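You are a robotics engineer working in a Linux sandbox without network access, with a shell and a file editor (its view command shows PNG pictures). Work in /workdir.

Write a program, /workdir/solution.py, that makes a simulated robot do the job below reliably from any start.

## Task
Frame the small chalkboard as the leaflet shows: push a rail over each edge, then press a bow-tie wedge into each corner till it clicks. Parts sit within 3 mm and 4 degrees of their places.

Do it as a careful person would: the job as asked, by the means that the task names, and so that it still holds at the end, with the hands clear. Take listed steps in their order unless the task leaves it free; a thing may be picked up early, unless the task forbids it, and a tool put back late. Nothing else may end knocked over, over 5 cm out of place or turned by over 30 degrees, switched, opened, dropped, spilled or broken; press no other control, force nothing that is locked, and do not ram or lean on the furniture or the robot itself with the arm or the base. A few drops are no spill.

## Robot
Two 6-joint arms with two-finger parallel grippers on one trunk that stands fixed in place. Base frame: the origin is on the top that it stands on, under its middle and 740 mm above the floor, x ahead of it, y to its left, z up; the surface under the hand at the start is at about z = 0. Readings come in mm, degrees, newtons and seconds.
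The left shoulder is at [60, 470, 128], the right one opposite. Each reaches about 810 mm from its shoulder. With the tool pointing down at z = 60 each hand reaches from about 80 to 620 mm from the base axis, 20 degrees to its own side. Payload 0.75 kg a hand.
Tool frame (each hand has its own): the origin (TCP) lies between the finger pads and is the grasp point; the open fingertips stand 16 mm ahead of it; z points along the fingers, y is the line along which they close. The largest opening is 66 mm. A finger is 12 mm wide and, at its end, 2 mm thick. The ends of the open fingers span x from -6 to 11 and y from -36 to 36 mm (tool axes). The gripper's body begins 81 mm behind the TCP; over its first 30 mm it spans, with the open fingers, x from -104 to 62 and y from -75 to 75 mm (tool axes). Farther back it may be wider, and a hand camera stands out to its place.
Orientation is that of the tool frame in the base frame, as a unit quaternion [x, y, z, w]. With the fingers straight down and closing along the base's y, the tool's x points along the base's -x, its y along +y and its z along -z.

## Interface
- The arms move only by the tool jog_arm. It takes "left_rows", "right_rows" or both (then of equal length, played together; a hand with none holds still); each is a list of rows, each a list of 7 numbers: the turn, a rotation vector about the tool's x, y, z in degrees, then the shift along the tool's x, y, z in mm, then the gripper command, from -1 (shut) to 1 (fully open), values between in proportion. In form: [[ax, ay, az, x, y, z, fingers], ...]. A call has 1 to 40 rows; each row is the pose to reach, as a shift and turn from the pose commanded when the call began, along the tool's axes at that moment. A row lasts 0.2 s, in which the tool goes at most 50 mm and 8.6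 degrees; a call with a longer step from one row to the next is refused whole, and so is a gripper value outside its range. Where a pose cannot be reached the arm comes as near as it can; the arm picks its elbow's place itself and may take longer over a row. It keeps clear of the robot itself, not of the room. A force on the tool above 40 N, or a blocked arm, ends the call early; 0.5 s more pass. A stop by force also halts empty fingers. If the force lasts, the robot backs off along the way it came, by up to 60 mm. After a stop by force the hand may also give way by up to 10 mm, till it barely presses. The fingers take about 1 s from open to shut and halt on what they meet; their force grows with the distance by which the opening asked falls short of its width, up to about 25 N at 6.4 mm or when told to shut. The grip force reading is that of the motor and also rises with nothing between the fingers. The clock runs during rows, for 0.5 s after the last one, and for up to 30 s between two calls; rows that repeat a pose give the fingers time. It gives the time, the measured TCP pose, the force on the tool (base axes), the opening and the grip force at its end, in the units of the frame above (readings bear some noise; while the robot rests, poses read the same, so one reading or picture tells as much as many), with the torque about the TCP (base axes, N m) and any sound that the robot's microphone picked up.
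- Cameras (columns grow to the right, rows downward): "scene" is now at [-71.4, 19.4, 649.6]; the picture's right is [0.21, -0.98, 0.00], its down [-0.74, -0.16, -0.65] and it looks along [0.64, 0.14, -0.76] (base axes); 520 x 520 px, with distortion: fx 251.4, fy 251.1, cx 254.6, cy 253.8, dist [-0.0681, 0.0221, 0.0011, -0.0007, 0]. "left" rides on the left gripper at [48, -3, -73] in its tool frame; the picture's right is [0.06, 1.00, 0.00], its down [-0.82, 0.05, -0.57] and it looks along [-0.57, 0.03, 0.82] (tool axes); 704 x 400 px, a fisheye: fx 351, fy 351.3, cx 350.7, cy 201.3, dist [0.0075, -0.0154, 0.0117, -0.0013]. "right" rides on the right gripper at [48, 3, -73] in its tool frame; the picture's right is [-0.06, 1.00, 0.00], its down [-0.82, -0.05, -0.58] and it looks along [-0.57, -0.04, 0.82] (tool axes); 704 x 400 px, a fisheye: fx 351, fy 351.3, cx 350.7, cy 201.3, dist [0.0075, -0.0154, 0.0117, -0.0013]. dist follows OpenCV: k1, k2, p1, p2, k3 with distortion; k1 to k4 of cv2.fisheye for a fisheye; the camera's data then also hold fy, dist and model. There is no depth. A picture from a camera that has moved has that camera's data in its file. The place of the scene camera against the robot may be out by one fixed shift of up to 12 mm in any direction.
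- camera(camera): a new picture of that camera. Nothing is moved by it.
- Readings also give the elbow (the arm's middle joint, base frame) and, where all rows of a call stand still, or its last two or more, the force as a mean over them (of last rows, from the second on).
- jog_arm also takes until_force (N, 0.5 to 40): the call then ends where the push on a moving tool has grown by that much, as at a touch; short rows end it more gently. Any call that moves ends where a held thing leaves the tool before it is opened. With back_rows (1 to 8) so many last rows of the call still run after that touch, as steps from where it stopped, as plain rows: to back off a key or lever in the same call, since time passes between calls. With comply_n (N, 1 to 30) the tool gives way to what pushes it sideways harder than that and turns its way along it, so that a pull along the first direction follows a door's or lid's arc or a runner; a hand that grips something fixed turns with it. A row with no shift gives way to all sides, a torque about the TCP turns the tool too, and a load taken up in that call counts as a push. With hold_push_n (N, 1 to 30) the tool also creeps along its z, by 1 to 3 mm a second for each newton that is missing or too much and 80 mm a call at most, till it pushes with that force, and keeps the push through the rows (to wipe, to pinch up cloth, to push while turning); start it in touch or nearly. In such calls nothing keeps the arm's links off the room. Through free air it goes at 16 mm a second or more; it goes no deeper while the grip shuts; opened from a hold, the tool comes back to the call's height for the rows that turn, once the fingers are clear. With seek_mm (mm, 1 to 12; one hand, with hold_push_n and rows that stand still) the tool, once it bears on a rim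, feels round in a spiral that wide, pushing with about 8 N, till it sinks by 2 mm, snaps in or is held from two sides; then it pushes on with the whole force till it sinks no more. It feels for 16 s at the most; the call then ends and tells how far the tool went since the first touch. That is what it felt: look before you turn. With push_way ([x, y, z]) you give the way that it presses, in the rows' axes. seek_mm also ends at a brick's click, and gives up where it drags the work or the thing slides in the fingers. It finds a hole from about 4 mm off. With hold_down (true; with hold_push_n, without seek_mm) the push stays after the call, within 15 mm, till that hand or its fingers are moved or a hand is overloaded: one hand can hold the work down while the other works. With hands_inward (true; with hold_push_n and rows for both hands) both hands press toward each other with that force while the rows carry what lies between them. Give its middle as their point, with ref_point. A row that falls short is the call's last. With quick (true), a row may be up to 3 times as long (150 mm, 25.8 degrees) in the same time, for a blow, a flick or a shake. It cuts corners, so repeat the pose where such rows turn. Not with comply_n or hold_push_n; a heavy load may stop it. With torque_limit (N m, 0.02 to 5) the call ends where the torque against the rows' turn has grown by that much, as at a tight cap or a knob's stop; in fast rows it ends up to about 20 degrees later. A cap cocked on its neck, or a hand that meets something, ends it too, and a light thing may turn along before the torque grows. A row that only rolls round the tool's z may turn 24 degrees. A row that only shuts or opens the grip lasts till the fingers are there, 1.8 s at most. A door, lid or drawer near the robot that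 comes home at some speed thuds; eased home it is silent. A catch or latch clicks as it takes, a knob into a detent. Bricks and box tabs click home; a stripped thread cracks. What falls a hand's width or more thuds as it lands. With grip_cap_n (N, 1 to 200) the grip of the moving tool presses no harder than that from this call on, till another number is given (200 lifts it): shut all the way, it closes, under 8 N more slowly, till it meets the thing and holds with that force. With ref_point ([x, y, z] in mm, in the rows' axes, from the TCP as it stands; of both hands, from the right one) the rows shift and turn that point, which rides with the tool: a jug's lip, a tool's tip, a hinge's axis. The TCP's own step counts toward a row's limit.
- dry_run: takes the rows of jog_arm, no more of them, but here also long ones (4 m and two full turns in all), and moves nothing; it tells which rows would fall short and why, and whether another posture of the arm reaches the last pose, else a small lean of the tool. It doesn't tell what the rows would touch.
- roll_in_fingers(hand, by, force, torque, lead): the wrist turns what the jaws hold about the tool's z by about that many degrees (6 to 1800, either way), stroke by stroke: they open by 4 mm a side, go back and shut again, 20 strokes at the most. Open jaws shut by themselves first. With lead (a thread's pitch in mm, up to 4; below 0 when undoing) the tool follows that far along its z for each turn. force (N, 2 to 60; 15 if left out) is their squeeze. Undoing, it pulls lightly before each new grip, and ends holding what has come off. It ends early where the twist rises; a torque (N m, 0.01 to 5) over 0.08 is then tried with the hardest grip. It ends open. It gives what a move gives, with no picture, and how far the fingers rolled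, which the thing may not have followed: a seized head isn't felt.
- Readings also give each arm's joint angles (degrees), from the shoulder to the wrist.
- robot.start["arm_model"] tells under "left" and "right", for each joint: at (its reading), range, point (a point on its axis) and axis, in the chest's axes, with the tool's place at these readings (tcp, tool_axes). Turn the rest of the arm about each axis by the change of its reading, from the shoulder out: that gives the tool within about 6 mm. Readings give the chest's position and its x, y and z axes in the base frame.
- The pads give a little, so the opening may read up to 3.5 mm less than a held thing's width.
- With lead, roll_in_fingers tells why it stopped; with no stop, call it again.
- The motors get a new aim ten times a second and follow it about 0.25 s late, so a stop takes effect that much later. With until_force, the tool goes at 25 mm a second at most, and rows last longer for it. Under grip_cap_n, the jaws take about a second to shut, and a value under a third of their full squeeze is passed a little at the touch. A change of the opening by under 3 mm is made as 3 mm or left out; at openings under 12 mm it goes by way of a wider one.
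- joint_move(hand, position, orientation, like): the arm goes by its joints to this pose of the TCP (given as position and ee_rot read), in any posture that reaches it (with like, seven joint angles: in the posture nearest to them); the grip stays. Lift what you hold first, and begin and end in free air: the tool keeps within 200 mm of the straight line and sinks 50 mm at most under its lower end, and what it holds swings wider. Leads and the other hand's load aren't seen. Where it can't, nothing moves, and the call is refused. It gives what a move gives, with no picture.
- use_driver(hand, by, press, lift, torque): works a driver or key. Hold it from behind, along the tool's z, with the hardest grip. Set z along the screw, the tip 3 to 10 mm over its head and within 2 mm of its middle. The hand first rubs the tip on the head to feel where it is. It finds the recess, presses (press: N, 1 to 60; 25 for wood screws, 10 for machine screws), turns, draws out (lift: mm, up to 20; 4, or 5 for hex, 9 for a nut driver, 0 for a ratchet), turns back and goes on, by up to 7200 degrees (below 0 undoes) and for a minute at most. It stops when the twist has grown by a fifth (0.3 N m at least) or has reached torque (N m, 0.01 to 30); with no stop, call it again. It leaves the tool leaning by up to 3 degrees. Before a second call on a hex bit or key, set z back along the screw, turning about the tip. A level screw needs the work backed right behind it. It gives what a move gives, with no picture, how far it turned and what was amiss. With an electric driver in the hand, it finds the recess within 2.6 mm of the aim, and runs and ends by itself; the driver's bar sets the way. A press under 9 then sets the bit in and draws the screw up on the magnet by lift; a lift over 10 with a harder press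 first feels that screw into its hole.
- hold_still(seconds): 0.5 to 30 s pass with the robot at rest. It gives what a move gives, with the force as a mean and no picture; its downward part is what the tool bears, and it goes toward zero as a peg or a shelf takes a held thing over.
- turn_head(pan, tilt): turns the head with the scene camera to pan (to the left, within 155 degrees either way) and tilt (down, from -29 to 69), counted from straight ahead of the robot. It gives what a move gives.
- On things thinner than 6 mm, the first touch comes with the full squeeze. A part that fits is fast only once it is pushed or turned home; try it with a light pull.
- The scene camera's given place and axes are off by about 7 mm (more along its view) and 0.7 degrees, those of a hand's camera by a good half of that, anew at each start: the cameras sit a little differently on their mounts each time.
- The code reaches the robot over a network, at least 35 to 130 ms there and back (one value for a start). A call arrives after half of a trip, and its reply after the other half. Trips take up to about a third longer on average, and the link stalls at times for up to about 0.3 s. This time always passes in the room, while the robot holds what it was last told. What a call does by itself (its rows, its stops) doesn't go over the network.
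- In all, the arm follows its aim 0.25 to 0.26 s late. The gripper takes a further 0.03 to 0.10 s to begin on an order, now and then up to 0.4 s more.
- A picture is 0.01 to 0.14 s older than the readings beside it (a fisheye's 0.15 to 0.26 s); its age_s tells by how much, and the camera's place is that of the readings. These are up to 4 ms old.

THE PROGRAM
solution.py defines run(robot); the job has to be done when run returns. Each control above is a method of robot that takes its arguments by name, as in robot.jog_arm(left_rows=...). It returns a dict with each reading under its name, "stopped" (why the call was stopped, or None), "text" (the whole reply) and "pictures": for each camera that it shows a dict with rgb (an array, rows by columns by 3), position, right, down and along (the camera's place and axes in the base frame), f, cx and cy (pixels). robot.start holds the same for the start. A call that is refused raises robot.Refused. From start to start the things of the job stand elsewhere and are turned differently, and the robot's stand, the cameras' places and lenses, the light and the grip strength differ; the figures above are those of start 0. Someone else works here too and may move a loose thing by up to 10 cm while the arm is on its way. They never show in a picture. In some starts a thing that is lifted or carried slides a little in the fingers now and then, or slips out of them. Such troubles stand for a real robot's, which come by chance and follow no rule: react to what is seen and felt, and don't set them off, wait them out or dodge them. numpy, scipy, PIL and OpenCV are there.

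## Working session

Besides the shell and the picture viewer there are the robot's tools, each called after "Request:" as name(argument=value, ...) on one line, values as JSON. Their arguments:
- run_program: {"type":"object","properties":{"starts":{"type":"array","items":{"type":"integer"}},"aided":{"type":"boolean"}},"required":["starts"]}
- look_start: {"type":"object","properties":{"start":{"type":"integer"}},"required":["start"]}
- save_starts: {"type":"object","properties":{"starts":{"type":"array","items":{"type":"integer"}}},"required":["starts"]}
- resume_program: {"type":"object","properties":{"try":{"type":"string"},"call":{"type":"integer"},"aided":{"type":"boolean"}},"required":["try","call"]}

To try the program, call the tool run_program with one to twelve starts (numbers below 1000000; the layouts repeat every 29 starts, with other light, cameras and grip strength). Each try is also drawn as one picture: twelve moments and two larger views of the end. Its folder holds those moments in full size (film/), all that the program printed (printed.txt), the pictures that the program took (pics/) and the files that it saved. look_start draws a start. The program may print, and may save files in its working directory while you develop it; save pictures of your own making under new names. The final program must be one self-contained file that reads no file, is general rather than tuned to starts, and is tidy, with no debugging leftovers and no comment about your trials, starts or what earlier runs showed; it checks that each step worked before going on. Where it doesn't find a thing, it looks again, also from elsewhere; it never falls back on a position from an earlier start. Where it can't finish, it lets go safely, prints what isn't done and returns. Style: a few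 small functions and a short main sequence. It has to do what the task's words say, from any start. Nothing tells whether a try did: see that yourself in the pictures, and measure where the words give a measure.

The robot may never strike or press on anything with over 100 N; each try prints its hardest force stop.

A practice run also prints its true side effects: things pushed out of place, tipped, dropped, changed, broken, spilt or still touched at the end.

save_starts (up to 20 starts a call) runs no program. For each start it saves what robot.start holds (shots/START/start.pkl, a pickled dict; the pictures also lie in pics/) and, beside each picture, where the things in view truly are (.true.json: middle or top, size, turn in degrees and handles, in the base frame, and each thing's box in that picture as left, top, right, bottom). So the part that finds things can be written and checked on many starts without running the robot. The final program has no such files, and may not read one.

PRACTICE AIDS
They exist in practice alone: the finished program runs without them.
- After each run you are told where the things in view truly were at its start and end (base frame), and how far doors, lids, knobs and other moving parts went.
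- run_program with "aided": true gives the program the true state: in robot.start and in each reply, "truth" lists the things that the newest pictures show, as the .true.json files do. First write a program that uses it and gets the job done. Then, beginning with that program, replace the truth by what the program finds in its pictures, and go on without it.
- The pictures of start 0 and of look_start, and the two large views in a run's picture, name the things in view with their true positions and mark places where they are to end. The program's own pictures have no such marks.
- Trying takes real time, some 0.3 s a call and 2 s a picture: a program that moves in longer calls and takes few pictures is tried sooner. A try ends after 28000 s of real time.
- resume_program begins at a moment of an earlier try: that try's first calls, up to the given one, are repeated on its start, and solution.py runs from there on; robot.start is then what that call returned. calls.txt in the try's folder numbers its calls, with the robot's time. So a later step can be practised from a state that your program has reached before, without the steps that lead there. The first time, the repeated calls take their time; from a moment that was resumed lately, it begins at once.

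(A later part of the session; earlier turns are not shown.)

Request:
run_program(starts=[71,80,81,82,83,84,86,87,88,89,90,91])

```text
start 71: the program ran to its end; ended at 324 s after 193 calls; force stops 0; side effects: none; picture: runs/068_start71/film.png
truly, at the start (base frame, mm): grooved frame rail middle [313.0, 392.0, 11.0], turned -167.0 degrees; grooved frame rail middle [315.0, -24.0, 11.0], turned 161.0 degrees; grooved frame rail middle [446.0, -115.0, 11.0], turned -1.0 degrees; grooved frame rail middle [249.0, 302.0, 11.0], turned 175.0 degrees; bow-tie wedge middle [182.0, 140.0, 7.0], turned 0.0 degrees; bow-tie wedge middle [483.0, 462.0, 7.0], turned -104.0 degrees; bow-tie wedge middle [287.0, -139.0, 7.0], turned 161.0 degrees; bow-tie wedge middle [380.0, -205.0, 7.0], turned 177.0 degrees; small lettered chalkboard middle [360.0, 125.0, 8.0], turned -90.0 degrees; pumpkin rib middle [365.0, -349.0, 67.0], turned 90.0 degrees; pumpkin rib middle [300.0, -349.0, 67.0], turned 90.0 degrees; pumpkin rib middle [430.0, -349.0, 67.0], turned 90.0 degrees; frame leaflet middle [586.0, 185.0, 133.0], turned -90.0 degrees
truly, at the end (base frame, mm): grooved frame rail middle [313.0, 392.0, 11.0], turned -167.0 degrees; grooved frame rail middle [267.0, 126.0, 11.0], turned -90.0 degrees; grooved frame rail middle [361.0, 36.0, 11.0], turned 0.0 degrees; grooved frame rail middle [249.0, 302.0, 11.0], turned 175.0 degrees; bow-tie wedge middle [182.0, 140.0, 7.0], turned 0.0 degrees; bow-tie wedge middle [483.0, 462.0, 7.0], turned -104.0 degrees; bow-tie wedge middle [287.0, -139.0, 7.0], turned 161.0 degrees; bow-tie wedge middle [380.0, -205.0, 7.0], turned 177.0 degrees; pumpkin rib middle [300.0, -349.0, 67.0], turned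 90.0 degrees; pumpkin rib middle [365.0, -349.0, 67.0], turned 90.0 degrees; pumpkin rib middle [430.0, -349.0, 67.0], turned 90.0 degrees; slotted oak stand middle [365.0, -535.0, 64.0], turned -90.0 degrees; lantern roof middle [285.0, 672.0, 34.0], turned -88.0 degrees; carrying ring middle [150.0, 730.0, 24.0], turned -60.0 degrees; grooved corner post middle [310.0, 800.0, 70.0], turned 0.0 degrees; grooved corner post middle [380.0, 800.0, 70.0], turned 90.0 degrees
Gave up: a part is out of reach. Not done: push on rail 3, push on rail 4, press in wedge 1, press in wedge 2, press in wedge 3, press in wedge 4
cpu 60.057660788 calls 193 pics 34

start 80: the program ran to its end; ended at 1462 s after 668 calls; force stops 0; side effects: none; picture: runs/068_start80/film.png
truly, at the start (base frame, mm): grooved frame rail middle [381.0, 467.0, 11.0], turned -164.0 degrees; grooved frame rail middle [308.0, 56.0, 11.0], turned -170.0 degrees; grooved frame rail middle [291.0, -66.0, 11.0], turned 179.0 degrees; grooved frame rail middle [394.0, 615.0, 11.0], turned -24.0 degrees; bow-tie wedge middle [415.0, 338.0, 7.0], turned -175.0 degrees; bow-tie wedge middle [347.0, 360.0, 7.0], turned 85.0 degrees; bow-tie wedge middle [227.0, -186.0, 7.0], turned 80.0 degrees; bow-tie wedge middle [466.0, 70.0, 7.0], turned 72.0 degrees; pumpkin rib middle [300.0, -249.0, 67.0], turned 90.0 degrees; pumpkin rib middle [365.0, -249.0, 67.0], turned 90.0 degrees; pumpkin rib middle [430.0, -249.0, 67.0], turned 90.0 degrees; small lettered chalkboard middle [360.0, 225.0, 8.0], turned -90.0 degrees; frame leaflet middle [619.0, 225.0, 133.0], turned -90.0 degrees
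truly, at the end (base frame, mm): grooved frame rail middle [452.0, 227.0, 11.0], turned 90.0 degrees; grooved frame rail middle [361.0, 133.0, 11.0], turned 0.0 degrees; grooved frame rail middle [267.0, 226.0, 11.0], turned -90.0 degrees; grooved frame rail middle [395.0, 608.0, 11.0], turned -26.0 degrees; bow-tie wedge middle [415.0, 337.0, 7.0], turned -174.0 degrees; bow-tie wedge middle [347.0, 357.0, 7.0], turned 86.0 degrees; bow-tie wedge middle [227.0, -186.0, 7.0], turned 80.0 degrees; bow-tie wedge middle [201.0, -10.0, 7.0], turned -46.0 degrees; pumpkin rib middle [300.0, -249.0, 67.0], turned 90.0 degrees; pumpkin rib middle [365.0, -249.0, 67.0], turned 90.0 degrees; slotted oak stand middle [365.0, -435.0, 64.0], turned -90.0 degrees; pumpkin rib middle [430.0, -249.0, 67.0], turned 90.0 degrees; small lettered chalkboard middle [359.0, 226.0, 8.0], turned -90.0 degrees; lantern roof middle [285.0, 772.0, 34.0], turned -88.0 degrees; pumpkin leaflet middle [619.0, -435.0, 133.0], turned -90.0 degrees
Gave up: something is in the way of a part. Not done: push on rail 4, press in wedge 1, press in wedge 2, press in wedge 3, press in wedge 4
cpu 128.872879913 calls 668 pics 113

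start 81: the program ran to its end; ended at 1086 s after 621 calls; force stops 0; side effects: none; picture: runs/068_start81/film.png
truly, at the start (base frame, mm): grooved frame rail middle [294.0, 386.0, 11.0], turned -168.0 degrees; grooved frame rail middle [372.0, -59.0, 11.0], turned -3.0 degrees; grooved frame rail middle [448.0, -156.0, 11.0], turned 160.0 degrees; grooved frame rail middle [269.0, 272.0, 11.0], turned -173.0 degrees; bow-tie wedge middle [426.0, 279.0, 7.0], turned -64.0 degrees; bow-tie wedge middle [367.0, 479.0, 7.0], turned 166.0 degrees; bow-tie wedge middle [383.0, 7.0, 7.0], turned -19.0 degrees; bow-tie wedge middle [213.0, -226.0, 7.0], turned -63.0 degrees; frame leaflet middle [593.0, 238.0, 133.0], turned -93.0 degrees; small lettered chalkboard middle [360.0, 125.0, 8.0], turned -90.0 degrees; pumpkin rib middle [300.0, -349.0, 67.0], turned 90.0 degrees; pumpkin rib middle [365.0, -349.0, 67.0], turned 90.0 degrees; pumpkin rib middle [430.0, -349.0, 67.0], turned 90.0 degrees; lantern roof middle [285.0, 672.0, 34.0], turned -88.0 degrees
truly, at the end (base frame, mm): grooved frame rail middle [360.0, 218.0, 11.0], turned -180.0 degrees; grooved frame rail middle [361.0, 33.0, 11.0], turned 0.0 degrees; grooved frame rail middle [268.0, 125.0, 11.0], turned -90.0 degrees; grooved frame rail middle [453.0, 125.0, 11.0], turned 90.0 degrees; bow-tie wedge middle [270.0, 35.0, 20.0], turned 90.0 degrees; bow-tie wedge middle [451.0, 35.0, 20.0], turned -1.0 degrees; bow-tie wedge middle [450.0, 215.0, 20.0], turned 90.0 degrees; bow-tie wedge middle [270.0, 215.0, 20.0], turned 0.0 degrees; pumpkin rib middle [300.0, -349.0, 67.0], turned 90.0 degrees; pumpkin rib middle [365.0, -349.0, 67.0], turned 90.0 degrees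; pumpkin rib middle [430.0, -349.0, 67.0], turned 90.0 degrees; slotted oak stand middle [365.0, -535.0, 64.0], turned -90.0 degrees; lantern roof middle [285.0, 672.0, 34.0], turned -88.0 degrees; carrying ring middle [150.0, 730.0, 24.0], turned -60.0 degrees; grooved corner post middle [310.0, 800.0, 70.0], turned 0.0 degrees; grooved corner post middle [380.0, 800.0, 70.0], turned 90.0 degrees
The chalkboard is framed.
cpu 34.972109288 calls 621 pics 88

start 82: the program ran to its end; ended at 1092 s after 585 calls; force stops 0; side effects: none; picture: runs/068_start82/film.png
truly, at the start (base frame, mm): grooved frame rail middle [402.0, 408.0, 11.0], turned 3.0 degrees; grooved frame rail middle [347.0, -66.0, 11.0], turned 6.0 degrees; grooved frame rail middle [360.0, -130.0, 11.0], turned 0.0 degrees; grooved frame rail middle [305.0, 270.0, 11.0], turned -169.0 degrees; bow-tie wedge middle [181.0, 399.0, 7.0], turned -176.0 degrees; bow-tie wedge middle [504.0, 503.0, 7.0], turned 61.0 degrees; bow-tie wedge middle [241.0, -198.0, 7.0], turned 63.0 degrees; bow-tie wedge middle [203.0, 44.0, 7.0], turned 145.0 degrees; small lettered chalkboard middle [360.0, 125.0, 8.0], turned -90.0 degrees; frame leaflet middle [598.0, 68.0, 133.0], turned -95.0 degrees; pumpkin rib middle [300.0, -349.0, 67.0], turned 90.0 degrees; pumpkin rib middle [365.0, -349.0, 67.0], turned 90.0 degrees; pumpkin rib middle [430.0, -349.0, 67.0], turned 90.0 degrees
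truly, at the end (base frame, mm): grooved frame rail middle [359.0, 218.0, 11.0], turned -180.0 degrees; grooved frame rail middle [452.0, 126.0, 11.0], turned 90.0 degrees; grooved frame rail middle [360.0, 33.0, 11.0], turned 0.0 degrees; grooved frame rail middle [267.0, 125.0, 11.0], turned -90.0 degrees; bow-tie wedge middle [270.0, 35.0, 20.0], turned 90.0 degrees; bow-tie wedge middle [450.0, 36.0, 20.0], turned -179.0 degrees; bow-tie wedge middle [269.0, 215.0, 20.0], turned -180.0 degrees; bow-tie wedge middle [450.0, 216.0, 20.0], turned 90.0 degrees; pumpkin rib middle [300.0, -349.0, 67.0], turned 90.0 degrees; pumpkin rib middle [365.0, -349.0, 67.0], turned 90.0 degrees; pumpkin rib middle [430.0, -349.0, 67.0], turned 90.0 degrees; slotted oak stand middle [365.0, -535.0, 64.0], turned -90.0 degrees; lantern roof middle [285.0, 672.0, 34.0], turned -88.0 degrees; carrying ring middle [150.0, 730.0, 24.0], turned -60.0 degrees; grooved corner post middle [310.0, 800.0, 70.0], turned 0.0 degrees; grooved corner post middle [380.0, 800.0, 70.0], turned 90.0 degrees
The chalkboard is framed.
cpu 38.306200259 calls 585 pics 84

start 83: the program ran to its end; ended at 1344 s after 724 calls; force stops 0; side effects: none; picture: runs/068_start83/film.png
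truly, at the start (base frame, mm): grooved frame rail middle [369.0, 396.0, 11.0], turned -170.0 degrees; grooved frame rail middle [312.0, -82.0, 11.0], turned 168.0 degrees; grooved frame rail middle [421.0, -188.0, 11.0], turned -167.0 degrees; grooved frame rail middle [377.0, 299.0, 11.0], turned 172.0 degrees; bow-tie wedge middle [365.0, 487.0, 7.0], turned 109.0 degrees; bow-tie wedge middle [540.0, 483.0, 7.0], turned 111.0 degrees; bow-tie wedge middle [243.0, 23.0, 7.0], turned 166.0 degrees; bow-tie wedge middle [237.0, 82.0, 7.0], turned 102.0 degrees; small lettered chalkboard middle [360.0, 125.0, 8.0], turned -90.0 degrees; pumpkin rib middle [300.0, -349.0, 67.0], turned 90.0 degrees; pumpkin rib middle [365.0, -349.0, 67.0], turned 90.0 degrees; frame leaflet middle [614.0, 158.0, 133.0], turned -89.0 degrees; pumpkin rib middle [430.0, -349.0, 67.0], turned 90.0 degrees; lantern roof middle [285.0, 672.0, 34.0], turned -88.0 degrees
truly, at the end (base frame, mm): grooved frame rail middle [360.0, 213.0, 11.0], turned -180.0 degrees; grooved frame rail middle [362.0, 29.0, 11.0], turned 0.0 degrees; grooved frame rail middle [269.0, 121.0, 11.0], turned -89.0 degrees; grooved frame rail middle [453.0, 121.0, 11.0], turned 91.0 degrees; bow-tie wedge middle [272.0, 31.0, 20.0], turned -90.0 degrees; bow-tie wedge middle [452.0, 31.0, 20.0], turned -180.0 degrees; bow-tie wedge middle [450.0, 211.0, 20.0], turned -89.0 degrees; bow-tie wedge middle [270.0, 211.0, 20.0], turned -180.0 degrees; pumpkin rib middle [300.0, -349.0, 67.0], turned 90.0 degrees; pumpkin rib middle [365.0, -349.0, 67.0], turned 90.0 degrees; pumpkin rib middle [430.0, -349.0, 67.0], turned 90.0 degrees; slotted oak stand middle [365.0, -535.0, 64.0], turned -90.0 degrees;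 lantern roof middle [285.0, 672.0, 34.0], turned -88.0 degrees; carrying ring middle [150.0, 730.0, 24.0], turned -60.0 degrees; grooved corner post middle [310.0, 800.0, 70.0], turned 0.0 degrees; grooved corner post middle [380.0, 800.0, 70.0], turned 90.0 degrees
The chalkboard is framed.
cpu 39.032063873 calls 724 pics 103

start 84: the program ran to its end; ended at 1314 s after 689 calls; force stops 0; side effects: none; picture: runs/068_start84/film.png
truly, at the start (base frame, mm): grooved frame rail middle [333.0, 382.0, 11.0], turned 171.0 degrees; grooved frame rail middle [350.0, -71.0, 11.0], turned -2.0 degrees; grooved frame rail middle [307.0, -173.0, 11.0], turned 9.0 degrees; grooved frame rail middle [312.0, 264.0, 11.0], turned -177.0 degrees; bow-tie wedge middle [183.0, 436.0, 7.0], turned -75.0 degrees; bow-tie wedge middle [504.0, 498.0, 7.0], turned 134.0 degrees; bow-tie wedge middle [329.0, -10.0, 7.0], turned 177.0 degrees; bow-tie wedge middle [462.0, -1.0, 7.0], turned -164.0 degrees; pumpkin rib middle [365.0, -349.0, 67.0], turned 90.0 degrees; pumpkin rib middle [430.0, -349.0, 67.0], turned 90.0 degrees; slotted oak stand middle [365.0, -535.0, 64.0], turned -90.0 degrees; pumpkin rib middle [300.0, -349.0, 67.0], turned 90.0 degrees; pumpkin leaflet middle [619.0, -535.0, 133.0], turned -90.0 degrees; lantern roof middle [285.0, 672.0, 34.0], turned -88.0 degrees; grooved corner post middle [310.0, 800.0, 70.0], turned 0.0 degrees; small lettered chalkboard middle [360.0, 125.0, 8.0], turned -90.0 degrees
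truly, at the end (base frame, mm): grooved frame rail middle [359.0, 216.0, 11.0], turned -180.0 degrees; grooved frame rail middle [452.0, 124.0, 11.0], turned 91.0 degrees; grooved frame rail middle [361.0, 31.0, 11.0], turned 0.0 degrees; grooved frame rail middle [268.0, 123.0, 11.0], turned -89.0 degrees; bow-tie wedge middle [271.0, 33.0, 20.0], turned 90.0 degrees; bow-tie wedge middle [451.0, 34.0, 20.0], turned 0.0 degrees; bow-tie wedge middle [269.0, 213.0, 20.0], turned 0.0 degrees; bow-tie wedge middle [449.0, 214.0, 20.0], turned 90.0 degrees; pumpkin rib middle [300.0, -349.0, 67.0], turned 90.0 degrees; pumpkin rib middle [365.0, -349.0, 67.0], turned 90.0 degrees; pumpkin rib middle [430.0, -349.0, 67.0], turned 90.0 degrees; slotted oak stand middle [365.0, -535.0, 64.0], turned -90.0 degrees; lantern roof middle [285.0, 672.0, 34.0], turned -88.0 degrees; carrying ring middle [150.0, 730.0, 24.0], turned -60.0 degrees; grooved corner post middle [310.0, 800.0, 70.0], turned 0.0 degrees; grooved corner post middle [380.0, 800.0, 70.0], turned 90.0 degrees
The chalkboard is framed.
cpu 48.714005313 calls 689 pics 105

start 86: the program ran to its end; ended at 1063 s after 654 calls; force stops 0; side effects: none; picture: runs/068_start86/film.png
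truly, at the start (base frame, mm): grooved frame rail middle [324.0, 372.0, 11.0], turned 180.0 degrees; grooved frame rail middle [353.0, -67.0, 11.0], turned 3.0 degrees; grooved frame rail middle [290.0, -166.0, 11.0], turned -2.0 degrees; grooved frame rail middle [370.0, 310.0, 11.0], turned -179.0 degrees; bow-tie wedge middle [244.0, 170.0, 7.0], turned 179.0 degrees; bow-tie wedge middle [186.0, 456.0, 7.0], turned -105.0 degrees; bow-tie wedge middle [392.0, -5.0, 7.0], turned 53.0 degrees; bow-tie wedge middle [436.0, -209.0, 7.0], turned -169.0 degrees; small lettered chalkboard middle [360.0, 125.0, 8.0], turned -90.0 degrees; pumpkin rib middle [300.0, -349.0, 67.0], turned 90.0 degrees; pumpkin rib middle [365.0, -349.0, 67.0], turned 90.0 degrees; frame leaflet middle [600.0, 180.0, 133.0], turned -89.0 degrees; pumpkin rib middle [430.0, -349.0, 67.0], turned 90.0 degrees
truly, at the end (base frame, mm): grooved frame rail middle [361.0, 219.0, 11.0], turned -180.0 degrees; grooved frame rail middle [359.0, 33.0, 11.0], turned 0.0 degrees; grooved frame rail middle [268.0, 126.0, 11.0], turned -90.0 degrees; grooved frame rail middle [452.0, 126.0, 11.0], turned 90.0 degrees; bow-tie wedge middle [269.0, 36.0, 20.0], turned 90.0 degrees; bow-tie wedge middle [186.0, 456.0, 7.0], turned -105.0 degrees; bow-tie wedge middle [196.0, -9.0, 7.0], turned 43.0 degrees; bow-tie wedge middle [436.0, -209.0, 7.0], turned -169.0 degrees; pumpkin rib middle [300.0, -349.0, 67.0], turned 90.0 degrees; pumpkin rib middle [365.0, -349.0, 67.0], turned 90.0 degrees; pumpkin rib middle [430.0, -349.0, 67.0], turned 90.0 degrees; slotted oak stand middle [365.0, -535.0, 64.0], turned -90.0 degrees; lantern roof middle [285.0, 672.0, 34.0], turned -88.0 degrees; carrying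 ring middle [150.0, 730.0, 24.0], turned -60.0 degrees; grooved corner post middle [310.0, 800.0, 70.0], turned 0.0 degrees; grooved corner post middle [380.0, 800.0, 70.0], turned 90.0 degrees
Gave up: a part is out of reach. Not done: press in wedge 2, press in wedge 3, press in wedge 4
cpu 53.403084688 calls 654 pics 100

start 87: the program ran to its end; ended at 1138 s after 633 calls; force stops 0; side effects: none; picture: runs/068_start87/film.png
truly, at the start (base frame, mm): grooved frame rail middle [298.0, 423.0, 11.0], turned 96.0 degrees; grooved frame rail middle [296.0, -28.0, 11.0], turned 172.0 degrees; grooved frame rail middle [292.0, -134.0, 11.0], turned 3.0 degrees; grooved frame rail middle [245.0, 272.0, 11.0], turned -3.0 degrees; bow-tie wedge middle [491.0, 461.0, 7.0], turned 8.0 degrees; bow-tie wedge middle [444.0, 324.0, 7.0], turned 124.0 degrees; bow-tie wedge middle [229.0, -227.0, 7.0], turned -60.0 degrees; bow-tie wedge middle [399.0, -242.0, 7.0], turned -50.0 degrees; small lettered chalkboard middle [360.0, 125.0, 8.0], turned -90.0 degrees; frame leaflet middle [605.0, 202.0, 133.0], turned -93.0 degrees; pumpkin rib middle [300.0, -349.0, 67.0], turned 90.0 degrees; pumpkin rib middle [365.0, -349.0, 67.0], turned 90.0 degrees; pumpkin rib middle [430.0, -349.0, 67.0], turned 90.0 degrees; lantern roof middle [285.0, 672.0, 34.0], turned -88.0 degrees
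truly, at the end (base frame, mm): grooved frame rail middle [361.0, 220.0, 11.0], turned -180.0 degrees; grooved frame rail middle [269.0, 127.0, 11.0], turned -89.0 degrees; grooved frame rail middle [363.0, 35.0, 11.0], turned 1.0 degrees; grooved frame rail middle [454.0, 129.0, 11.0], turned 91.0 degrees; bow-tie wedge middle [453.0, 38.0, 20.0], turned 1.0 degrees; bow-tie wedge middle [272.0, 37.0, 20.0], turned -89.0 degrees; bow-tie wedge middle [451.0, 219.0, 20.0], turned -89.0 degrees; bow-tie wedge middle [271.0, 217.0, 20.0], turned -179.0 degrees; pumpkin rib middle [300.0, -349.0, 67.0], turned 90.0 degrees; pumpkin rib middle [365.0, -349.0, 67.0], turned 90.0 degrees; pumpkin rib middle [430.0, -349.0, 67.0], turned 90.0 degrees; slotted oak stand middle [365.0, -535.0, 64.0], turned -90.0 degrees; lantern roof middle [285.0, 672.0, 34.0], turned -88.0 degrees; carrying ring middle [150.0, 730.0, 24.0], turned -60.0 degrees; grooved corner post middle [310.0, 800.0, 70.0], turned 0.0 degrees; grooved corner post middle [380.0, 800.0, 70.0], turned 90.0 degrees
The chalkboard is framed.
cpu 36.68271833 calls 633 pics 99

start 88: the program ran to its end; ended at 1223 s after 677 calls; force stops 0; side effects: none; picture: runs/068_start88/film.png
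truly, at the start (base frame, mm): grooved frame rail middle [368.0, 389.0, 11.0], turned 2.0 degrees; grooved frame rail middle [349.0, -31.0, 11.0], turned 23.0 degrees; grooved frame rail middle [522.0, -236.0, 11.0], turned -177.0 degrees; grooved frame rail middle [314.0, 313.0, 11.0], turned -170.0 degrees; bow-tie wedge middle [388.0, 475.0, 7.0], turned 108.0 degrees; bow-tie wedge middle [588.0, 485.0, 7.0], turned 20.0 degrees; bow-tie wedge middle [183.0, -221.0, 7.0], turned 93.0 degrees; bow-tie wedge middle [370.0, -202.0, 7.0], turned -111.0 degrees; small lettered chalkboard middle [360.0, 125.0, 8.0], turned -90.0 degrees; pumpkin rib middle [300.0, -349.0, 67.0], turned 90.0 degrees; pumpkin rib middle [365.0, -349.0, 67.0], turned 90.0 degrees; pumpkin rib middle [430.0, -349.0, 67.0], turned 90.0 degrees; frame leaflet middle [609.0, 154.0, 133.0], turned -91.0 degrees; lantern roof middle [285.0, 672.0, 34.0], turned -88.0 degrees
truly, at the end (base frame, mm): grooved frame rail middle [364.0, 219.0, 11.0], turned 180.0 degrees; grooved frame rail middle [362.0, 35.0, 11.0], turned 0.0 degrees; grooved frame rail middle [271.0, 127.0, 11.0], turned -90.0 degrees; grooved frame rail middle [455.0, 127.0, 11.0], turned 90.0 degrees; bow-tie wedge middle [272.0, 37.0, 20.0], turned -91.0 degrees; bow-tie wedge middle [452.0, 37.0, 20.0], turned -1.0 degrees; bow-tie wedge middle [274.0, 217.0, 20.0], turned 180.0 degrees; bow-tie wedge middle [454.0, 217.0, 20.0], turned -90.0 degrees; pumpkin rib middle [300.0, -349.0, 67.0], turned 90.0 degrees; pumpkin rib middle [365.0, -349.0, 67.0], turned 90.0 degrees; pumpkin rib middle [430.0, -349.0, 67.0], turned 90.0 degrees; slotted oak stand middle [365.0, -535.0, 64.0], turned -90.0 degrees; lantern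 roof middle [285.0, 672.0, 34.0], turned -88.0 degrees; carrying ring middle [150.0, 730.0, 24.0], turned -60.0 degrees; grooved corner post middle [310.0, 800.0, 70.0], turned 0.0 degrees; grooved corner post middle [380.0, 800.0, 70.0], turned 90.0 degrees
The chalkboard is framed.
cpu 41.325570702 calls 677 pics 103

start 89: the program ran to its end; ended at 1179 s after 646 calls; force stops 0; side effects: none; picture: runs/068_start89/film.png
truly, at the start (base frame, mm): grooved frame rail middle [286.0, 368.0, 11.0], turned 180.0 degrees; grooved frame rail middle [194.0, -61.0, 11.0], turned -3.0 degrees; grooved frame rail middle [208.0, -151.0, 11.0], turned 1.0 degrees; grooved frame rail middle [260.0, 310.0, 11.0], turned 180.0 degrees; bow-tie wedge middle [358.0, 429.0, 7.0], turned -5.0 degrees; bow-tie wedge middle [222.0, 251.0, 7.0], turned -136.0 degrees; bow-tie wedge middle [270.0, -272.0, 7.0], turned -18.0 degrees; bow-tie wedge middle [381.0, -248.0, 7.0], turned 147.0 degrees; pumpkin rib middle [330.0, -349.0, 67.0], turned 90.0 degrees; pumpkin rib middle [265.0, -349.0, 67.0], turned 90.0 degrees; pumpkin rib middle [200.0, -349.0, 67.0], turned 90.0 degrees; slotted oak stand middle [265.0, -535.0, 64.0], turned -90.0 degrees; pumpkin leaflet middle [519.0, -535.0, 133.0], turned -90.0 degrees; frame leaflet middle [498.0, 75.0, 133.0], turned -95.0 degrees; small lettered chalkboard middle [260.0, 125.0, 8.0], turned -90.0 degrees; mug middle [535.0, 685.0, 48.0], turned 60.0 degrees
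truly, at the end (base frame, mm): grooved frame rail middle [259.0, 219.0, 11.0], turned -180.0 degrees; grooved frame rail middle [260.0, 35.0, 11.0], turned 0.0 degrees; grooved frame rail middle [168.0, 126.0, 11.0], turned -90.0 degrees; grooved frame rail middle [352.0, 127.0, 11.0], turned 90.0 degrees; bow-tie wedge middle [170.0, 36.0, 20.0], turned -90.0 degrees; bow-tie wedge middle [350.0, 37.0, 20.0], turned 0.0 degrees; bow-tie wedge middle [169.0, 216.0, 20.0], turned -179.0 degrees; bow-tie wedge middle [350.0, 217.0, 20.0], turned -90.0 degrees; pumpkin rib middle [265.0, -349.0, 67.0], turned 90.0 degrees; pumpkin rib middle [200.0, -349.0, 67.0], turned 90.0 degrees; pumpkin rib middle [330.0, -349.0, 67.0], turned 90.0 degrees; slotted oak stand middle [265.0, -535.0, 64.0], turned -90.0 degrees; lantern roof middle [185.0, 672.0, 34.0], turned -88.0 degrees; pumpkin leaflet middle [519.0, -535.0, 133.0], turned -90.0 degrees; grooved corner post middle [280.0, 800.0, 70.0], turned 90.0 degrees; grooved corner post middle [210.0, 800.0, 70.0], turned 0.0 degrees
The chalkboard is framed.
cpu 40.817131061 calls 646 pics 97

start 90: the program ran to its end; ended at 1160 s after 678 calls; force stops 0; side effects: none; picture: runs/068_start90/film.png
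truly, at the start (base frame, mm): grooved frame rail middle [323.0, 427.0, 11.0], turned 176.0 degrees; grooved frame rail middle [277.0, -23.0, 11.0], turned -13.0 degrees; grooved frame rail middle [409.0, -160.0, 11.0], turned 161.0 degrees; grooved frame rail middle [210.0, 320.0, 11.0], turned -175.0 degrees; bow-tie wedge middle [202.0, 545.0, 7.0], turned -5.0 degrees; bow-tie wedge middle [325.0, 490.0, 7.0], turned 12.0 degrees; bow-tie wedge middle [190.0, 126.0, 7.0], turned 161.0 degrees; bow-tie wedge middle [415.0, 60.0, 7.0], turned 48.0 degrees; slotted oak stand middle [315.0, -485.0, 64.0], turned -90.0 degrees; pumpkin leaflet middle [569.0, -485.0, 133.0], turned -90.0 degrees; pumpkin rib middle [380.0, -299.0, 67.0], turned 90.0 degrees; pumpkin rib middle [315.0, -299.0, 67.0], turned 90.0 degrees; pumpkin rib middle [250.0, -299.0, 67.0], turned 90.0 degrees; small lettered chalkboard middle [310.0, 175.0, 8.0], turned -90.0 degrees; frame leaflet middle [559.0, 192.0, 133.0], turned -89.0 degrees; lantern roof middle [235.0, 722.0, 34.0], turned -88.0 degrees
truly, at the end (base frame, mm): grooved frame rail middle [313.0, 270.0, 11.0], turned 179.0 degrees; grooved frame rail middle [404.0, 176.0, 11.0], turned 89.0 degrees; grooved frame rail middle [310.0, 86.0, 11.0], turned -1.0 degrees; grooved frame rail middle [219.0, 181.0, 11.0], turned -91.0 degrees; bow-tie wedge middle [400.0, 86.0, 20.0], turned 179.0 degrees; bow-tie wedge middle [220.0, 90.0, 20.0], turned -91.0 degrees; bow-tie wedge middle [223.0, 271.0, 20.0], turned 178.0 degrees; bow-tie wedge middle [403.0, 266.0, 20.0], turned -91.0 degrees; pumpkin rib middle [250.0, -299.0, 67.0], turned 90.0 degrees; pumpkin rib middle [315.0, -299.0, 67.0], turned 90.0 degrees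; pumpkin rib middle [380.0, -299.0, 67.0], turned 90.0 degrees; slotted oak stand middle [315.0, -485.0, 64.0], turned -90.0 degrees; lantern roof middle [235.0, 722.0, 34.0], turned -88.0 degrees; pumpkin leaflet middle [569.0, -485.0, 133.0], turned -90.0 degrees; small lettered chalkboard middle [311.0, 178.0, 8.0], turned -91.0 degrees; grooved corner post middle [260.0, 850.0, 70.0], turned 0.0 degrees
The chalkboard is framed.
cpu 44.26330829 calls 678 pics 100

start 91: the program ran to its end; ended at 1698 s after 906 calls; force stops 0; side effects: none; picture: runs/068_start91/film.png
truly, at the start (base frame, mm): grooved frame rail middle [431.0, 413.0, 11.0], turned 163.0 degrees; grooved frame rail middle [362.0, -36.0, 11.0], turned -9.0 degrees; grooved frame rail middle [372.0, -115.0, 11.0], turned -5.0 degrees; grooved frame rail middle [346.0, 277.0, 11.0], turned -164.0 degrees; bow-tie wedge middle [278.0, 420.0, 7.0], turned 173.0 degrees; bow-tie wedge middle [336.0, 510.0, 7.0], turned 1.0 degrees; bow-tie wedge middle [399.0, -222.0, 7.0], turned 59.0 degrees; bow-tie wedge middle [174.0, -145.0, 7.0], turned 5.0 degrees; small lettered chalkboard middle [360.0, 125.0, 8.0], turned -90.0 degrees; frame leaflet middle [600.0, 25.0, 133.0], turned -89.0 degrees; pumpkin rib middle [300.0, -349.0, 67.0], turned 90.0 degrees; pumpkin rib middle [365.0, -349.0, 67.0], turned 90.0 degrees; pumpkin rib middle [430.0, -349.0, 67.0], turned 90.0 degrees; lantern roof middle [285.0, 672.0, 34.0], turned -88.0 degrees
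truly, at the end (base frame, mm): grooved frame rail middle [361.0, 217.0, 11.0], turned 179.0 degrees; grooved frame rail middle [359.0, 33.0, 11.0], turned -1.0 degrees; grooved frame rail middle [452.0, 124.0, 11.0], turned 89.0 degrees; grooved frame rail middle [268.0, 126.0, 11.0], turned -91.0 degrees; bow-tie wedge middle [269.0, 36.0, 20.0], turned 90.0 degrees; bow-tie wedge middle [449.0, 34.0, 20.0], turned 179.0 degrees; bow-tie wedge middle [271.0, 216.0, 20.0], turned 179.0 degrees; bow-tie wedge middle [451.0, 214.0, 20.0], turned 89.0 degrees; pumpkin rib middle [300.0, -349.0, 67.0], turned 90.0 degrees; pumpkin rib middle [365.0, -349.0, 67.0], turned 90.0 degrees; pumpkin rib middle [430.0, -349.0, 67.0], turned 90.0 degrees; slotted oak stand middle [365.0, -535.0, 64.0], turned -90.0 degrees; lantern roof middle [285.0, 672.0, 34.0], turned -88.0 degrees; carrying ring middle [150.0, 730.0, 24.0], turned -60.0 degrees; grooved corner post middle [310.0, 800.0, 70.0], turned 0.0 degrees; grooved corner post middle [380.0, 800.0, 70.0], turned 90.0 degrees
The chalkboard is framed.
cpu 42.426746701 calls 906 pics 115
```

```bash
cd /workdir; grep -n -E "SNAP|!! (fit|fetch)" runs/068_start71/trace.txt | head -8; awk '$1>=130 && $1<=142' runs/068_start71/trace.txt | cut -c1-250 | head -30; echo; echo == 80; grep -n -E "SNAP|!! (fit)" runs/068_start80/trace.txt | cut -c1-100 | head -20;  echo == 86; grep -n -E "SNAP|!! (fit)" runs/068_start86/trace.txt | cut -c1-100 | head -20
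```

```text
9: 24  SNAP 24
54: 73  SNAP 73
108:144  SNAP 144
121:149        !! fetch Trouble('a part is out of reach')
123:149    !! fit_rail Trouble('a part is out of reach')
138:153        !! fetch Trouble('a part is out of reach')
140:153    !! fit_rail Trouble('a part is out of reach')
155:157        !! fetch Trouble('a part is out of reach')
131      . nudge [0.62 4.05 0.09] got [0.59 5.54 0.57] 0.23 lead [-0.07 -0.3   0.02] F [-2.7  3.6 -0.6]
132      measure True [0.89 0.73 0.98] ends 0.98 0.2 R[360.7   35.13   0.  ] jit 0.30 0.10 [ 2.55 -1.9   0.19] [0.22 0.68 0.34]
135      . nudge [-0.22 -0.67 -0.34] got [ 0.56 -0.84  0.12] -0.12 lead [ 0.19 -0.11 -0.55] F [ 1.9 -2.3 -0.4]
136      measure True [0.89 0.71 0.98] ends 0.96 0.1 R[361.18  34.46  -0.21] jit 0.21 0.05 [ 2.26 -1.97  0.09] [ 0.7  -0.02  0.14]
139      . nudge [-0.7   0.02 -0.14] got [-0.56 -0.17 -0.31] -0.11 lead [ 0.07  0.24 -0.14] F [ 1.  -3.1 -0.2]
140      measure True [0.89 0.71 0.98] ends 0.96 0.1 R[360.73  34.53  -0.33] jit 0.09 0.01 [ 2.01 -2.1  -0.05] [0.24 0.16 0.02]

== 80
9: 24  SNAP 24
52: 76  SNAP 76
119:149  SNAP 149
168:214  SNAP 214
198:243    !! fit_rail Trouble('something is in the way of a part')
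240:291    !! fit_rail Trouble('something is in the way of a part')
295:352    !! fit_rail Trouble('something is in the way of a part')
348:411    !! fit_rail Trouble('something is in the way of a part')
401:470    !! fit_rail Trouble('something is in the way of a part')
443:518    !! fit_rail Trouble('something is in the way of a part')
484:565    !! fit_rail Trouble('something is in the way of a part')
527:614    !! fit_rail Trouble('something is in the way of a part')
568:660    !! fit_rail Trouble('something is in the way of a part')
== 86
9: 24  SNAP 24
31: 32    !! fit_rail Trouble('a part is not where it was')
89:105  SNAP 105
163:183  SNAP 183
215:237  SNAP 237
235:252    !! fit_rail Trouble('a part slipped out of the fingers')
286:308  SNAP 308
325:379  SNAP 379
376:445    !! fit_wedge Trouble('a part is out of reach')
393:462    !! fit_wedge Trouble('a part is out of reach')
410:479    !! fit_wedge Trouble('a part is out of reach')
427:496    !! fit_wedge Trouble('a part is out of reach')
444:513    !! fit_wedge Trouble('a part is out of reach')
477:551    !! fit_wedge Trouble('a part is out of reach')
494:568    !! fit_wedge Trouble('a part is out of reach')
511:585    !! fit_wedge Trouble('a part is out of reach')
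528:602    !! fit_wedge Trouble('a part is out of reach')
545:619    !! fit_wedge Trouble('a part is out of reach')
562:636    !! fit_wedge Trouble('a part is out of reach')
579:653    !! fit_wedge Trouble('a part is out of reach')
```

```bash
cd /workdir; sed -n 106,123p runs/068_start71/trace.txt | cut -c1-250; echo == 86; sed -n 325,376p runs/068_start86/trace.txt | cut -c1-250 | grep -v "\. move"; echo == 80; sed -n 168,200p runs/068_start80/trace.txt | cut -c1-250
```

```text
144        measure True [0.94 0.82 1.  ] ends 0.98 0.1 R[360.49  34.79  -0.4 ] jit 0.34 0.10 [ 2.34 -2.63 -0.48] [-0.4  -0.23 -0.29]
144       -> True 0.2s
144  SNAP 144
144  fit_rail  90
144    lay_rail  90
144      survey 
147        board 0.75 [6. 6.] 0.1
149       -> B[361.06 127.02  -0.1 ] R[266.42 124.85 -90.59] R[360.49  34.79  -0.4 ] R[252. 305. 177.] R[315. 395. 195.] W[ 288. -139.   24.] W[ 381. -205.   48.] W[180. 140.  48.] W[ 612. -262.   12.] 3.7s
149      fetch  R[252. 305. 177.] ([467.06 126.83  89.9 ]) 0 (left right)
149        easiest <14> R[252. 305. 177.] 0 14
149         -> None 0.0s
149        detours  R[252. 305. 177.] ([467.06 126.83  89.9 ]) 0
149         -> <14> 0.0s
149        easiest <28> R[252. 305. 177.] 0 150
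149         -> None 0.0s
149        !! fetch Trouble('a part is out of reach')
149      !! lay_rail Trouble('a part is out of reach')
149    !! fit_rail Trouble('a part is out of reach')
== 86
379  SNAP 379
379  fit_wedge  0
379    close_corner  0
383         gaps [ 0.92 -0.87  0.34] [-0.75  1.2  -0.13] [-0.19  0.19 -0.33] [-1.27  1.58  0.12] share 1.00
383      steer  R[454.56 126.05  89.87] -58 
386        look left R[454.56 126.05  89.87]
387          measure True [0.99 0.96 1.  ] ends 1.00 0.0 R[455.   126.06  89.81] jit 0.17 0.07 [ 0.29 -0.56  0.13] [-0.82 -0.17  0.2 ] [-0.06 -1.03 -0.16] [-0.12 -0.21 -0.13]
387         -> True 0.2s
387        grasp left [454.83  74.59  30.3 ] y90l-10s0 36
392        measure True [0.96 1.04 0.96] ends 0.96 0.0 R[456.46 125.86  90.53] jit 0.12 0.04 [ 0.29 -0.44  0.13] [-0.89 -0.34  0.31] [-0.27 -2.49  0.55] [-0.21 -0.11 -0.12]
395        . nudge [-3.39  0.42 -0.55] got [-3.02  0.5   0.21] -0.41 lead [ 0.05  0.45 -0.17] F [ 2.1 -1.9  0.8]
396        measure True [1.01 1.02 1.  ] ends 1.00 0.0 R[453.82 126.32  90.09] jit 0.09 0.03 [ 0.29 -0.44  0.13] [-0.85 -0.47  0.3 ] [0.19 0.14 0.11] [-0.22 -0.09 -0.12]
399        . nudge [-0.72 -0.19 -0.11] got [-0.79  0.52  0.09] -0.37 lead [0.11 0.04 0.19] F [ 4.  -2.3  0.6]
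400        measure True [1.01 1.02 1.  ] ends 1.00 0.0 R[453.16 126.78  89.74] jit 0.09 0.03 [ 0.28 -0.45  0.12] [-0.77 -0.54  0.21] [ 0.65  0.81 -0.24] [-0.22 -0.09 -0.12]
403        . nudge [ 0.03 -0.85  0.24] got [-1.18 -0.29 -0.13] 0.09 lead [ 0.23 -0.03  0.51] F [-3.9  5.1 -1.9]
404        measure True [1.01 1.   1.  ] ends 1.00 0.0 R[452.26 126.55  89.81] jit 0.19 0.03 [ 0.27 -0.5   0.1 ] [-1.34 -0.68  0.08] [ 0.42  1.7  -0.18] [-0.22 -0.09 -0.13]
407        look left R[452.26 126.55  89.81]
408          measure True [0.98 0.91 1.  ] ends 1.00 0.0 R[452.61 126.65  89.75] jit 0.11 0.06 [ 0.26 -1.19 -0.16] [-1.37 -0.72  0.01] [ 0.51  1.36 -0.23] [ 0.69 -0.72  0.17]
408         -> True 0.2s
412         gaps [ 0.5  -0.65  0.26] [-0.49 -1.2  -0.28] [ 0.08  0.9  -0.32] [-0.68 -0.34  0.34] share 1.00
412      steer  R[360.61  34.05  -0.43] 58 
415        look left R[360.61  34.05  -0.43]
416          measure True [0.99 0.94 1.  ] ends 1.00 0.0 R[360.53  33.4    0.08] jit 0.05 0.04 [ 0.77 -0.26 -0.01] [-0.25 -1.03  0.24] [ 0.58  0.62 -0.02] [ 0.52 -0.38  0.39]
416         -> True 0.2s
416        grasp left [419.88  33.48  31.69] y0l10s0 36
421        measure True [0.98 1.   0.93] ends 0.76 0.0 R[360.53  32.56  -0.4 ] jit 0.06 0.02 [ 0.76 -0.25 -0.02] [-0.23 -1.86 -0.24] [ 0.61  0.61 -0.03] [ 0.46 -0.38  0.42]
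424        . nudge [0.01 1.42 0.91] got [-0.69  2.45  0.83] 1.09 lead [-0.16 -0.01  0.55] F [-0.3  0.8  1.2]
425        measure True [1.02 1.05 0.98] ends 0.98 0.0 R[359.84  34.73   0.52] jit 0.27 0.06 [ 0.76 -0.26 -0.01] [-0.94  0.31  0.68] [0.89 0.39 0.16] [ 0.53 -0.5   0.48]
428        look left R[359.84  34.73   0.52]
429          measure True [1. 1. 1.] ends 1.00 0.0 R[359.91  34.49   0.6 ] jit 0.15 0.05 [ 0.75 -0.26 -0.02] [-0.87  0.09  0.76] [0.93 0.31 0.25] [ 0.55 -0.41  0.41]
429         -> True 0.2s
433         gaps [ 0.7   0.08 -0.5 ] [-0.22  0.94  0.12] [ 0.19  0.66 -0.05] [-0.14 -0.58  0.43] share 1.00
433    survey 
436      board 0.64 [6. 3.] -0.2
436     -> B[360.61 126.67   0.22] R[268.77 125.9  -90.18] R[359.95  34.84   0.32] R[452.45 126.86  90.2 ] R[360.73 218.79 180.25] W[271.18  35.4  -44.86] W[197.95 -12.34  88.13] W[ 435. -214.   48.] W[183. 461. 108.] 0.7s
436    fetch  W[183. 461. 108.] ([450.35  37.1   45.26] [450.35  37.1  225.26]) 16 (left)
436      easiest ((inf left [ -0.   -10.91  20.5 ]y-90l-30s0 [450.35  37.1   45.26]) (inf left [ -0.   -10.91  20.5 ]y-90l-30s0 [450.35  37.1  225.26]) (inf left [-0.   -8.85 21.66]y-90l-20s0 [450.35  37.1   45.26]) (inf left [-0.   -8.85 21.66]y-90l
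436       -> None 0.0s
436      detours  W[183. 461. 108.] ([450.35  37.1   45.26] [450.35  37.1  225.26]) 16
436       -> <10> 0.0s
436      easiest <16> W[183. 461. 108.] 16 150
445       -> None 0.0s
445      !! fetch Trouble('a part is out of reach')
445    !! fit_wedge Trouble('a part is out of reach')
== 80
214  SNAP 214
214  fit_rail  180
214    lay_rail  180
214      survey 
217        board 0.45 [6. 9.] -0.8
226       -> B[355.64 226.37   0.84] R[263.37 225.52 -88.9 ] R[357.64 136.14   0.83] R[447.62 228.05  91.1 ] R[387. 617. 336.] W[ 228. -184.  120.] W[200.   -11.47  -0.26] W[321.  56. 132.] W[87. 62. 24.] 4.3s
226      fetch  R[387. 617. 336.] ([354.09 332.36 180.84]) 0 (left right)
226        easiest <14> R[387. 617. 336.] 0 14
226         -> None 0.0s
226        detours  R[387. 617. 336.] ([354.09 332.36 180.84]) 0
226         -> <14> 0.0s
226        easiest <28> R[387. 617. 336.] 0 150
228         -> (left [-3.99  0.   25.  ]y0l30s0 [354.09 332.36 180.84]) 0.0s
230        look left R[387. 617. 336.]
231          measure True [0.7  0.69 0.66] ends 0.63 0.3 R[386.69 616.9  336.35] jit 0.04 0.03
231         -> True 0.2s
231        grasp left [383.04 618.5   25.  ] y-24l30s0 36 3
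232          . move True z 45.0 miss [-0.71 -2.76 -2.07] [-0.62 -0.04  0.07] F [-2.  -0.7 -0.5]
233          . move True z 45.0 miss [ 0.03 -0.89 -1.  ] [-0.2   0.15 -0.09] F [-0.7  0.5 -0.6]
234          . move True z 25.0 miss [-0.04  0.04 -0.78] [ 0.01 -0.29  0.13] F [-0.4 -0.3  1.4]
238        load [0.73 0.91 0.56] [-0.01 -0.01 -0.23  0.02 -0.16  0.04] w 35.5
238      carry left [354.09 332.36 180.84] 0
241        load [0.76 0.64 0.86] [ 0.01 -0.15  0.02  0.08  0.03  0.13] w 35.5
241      measure True [1.08 0.   0.  ]  B[355.63 226.35   0.79] jit 0.13 0.07
241      set_down left [356.61 332.24  24.66] y-179l31s-0
242        . move True z 51.7 miss [ 0.47  1.23 -1.66] [0.41 0.06 0.22] F [ 4.2 -1.4 -0.7]
243          # stopped in row 7 (left hand): the force on the tool changed by as much as was asked; the commanded pose now lies on the row's line, as far along as the tool got []
243        . move False z 23.7 miss [ 0.51  0.9  13.93] [0.41 0.16 0.18] F [-3.4  1.1 -1.7]
243        !! set_down Trouble('something is in the way of a part')
243      !! lay_rail Trouble('something is in the way of a part')
243    !! fit_rail Trouble('something is in the way of a part')
243  let_go right
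243  let_go left
```

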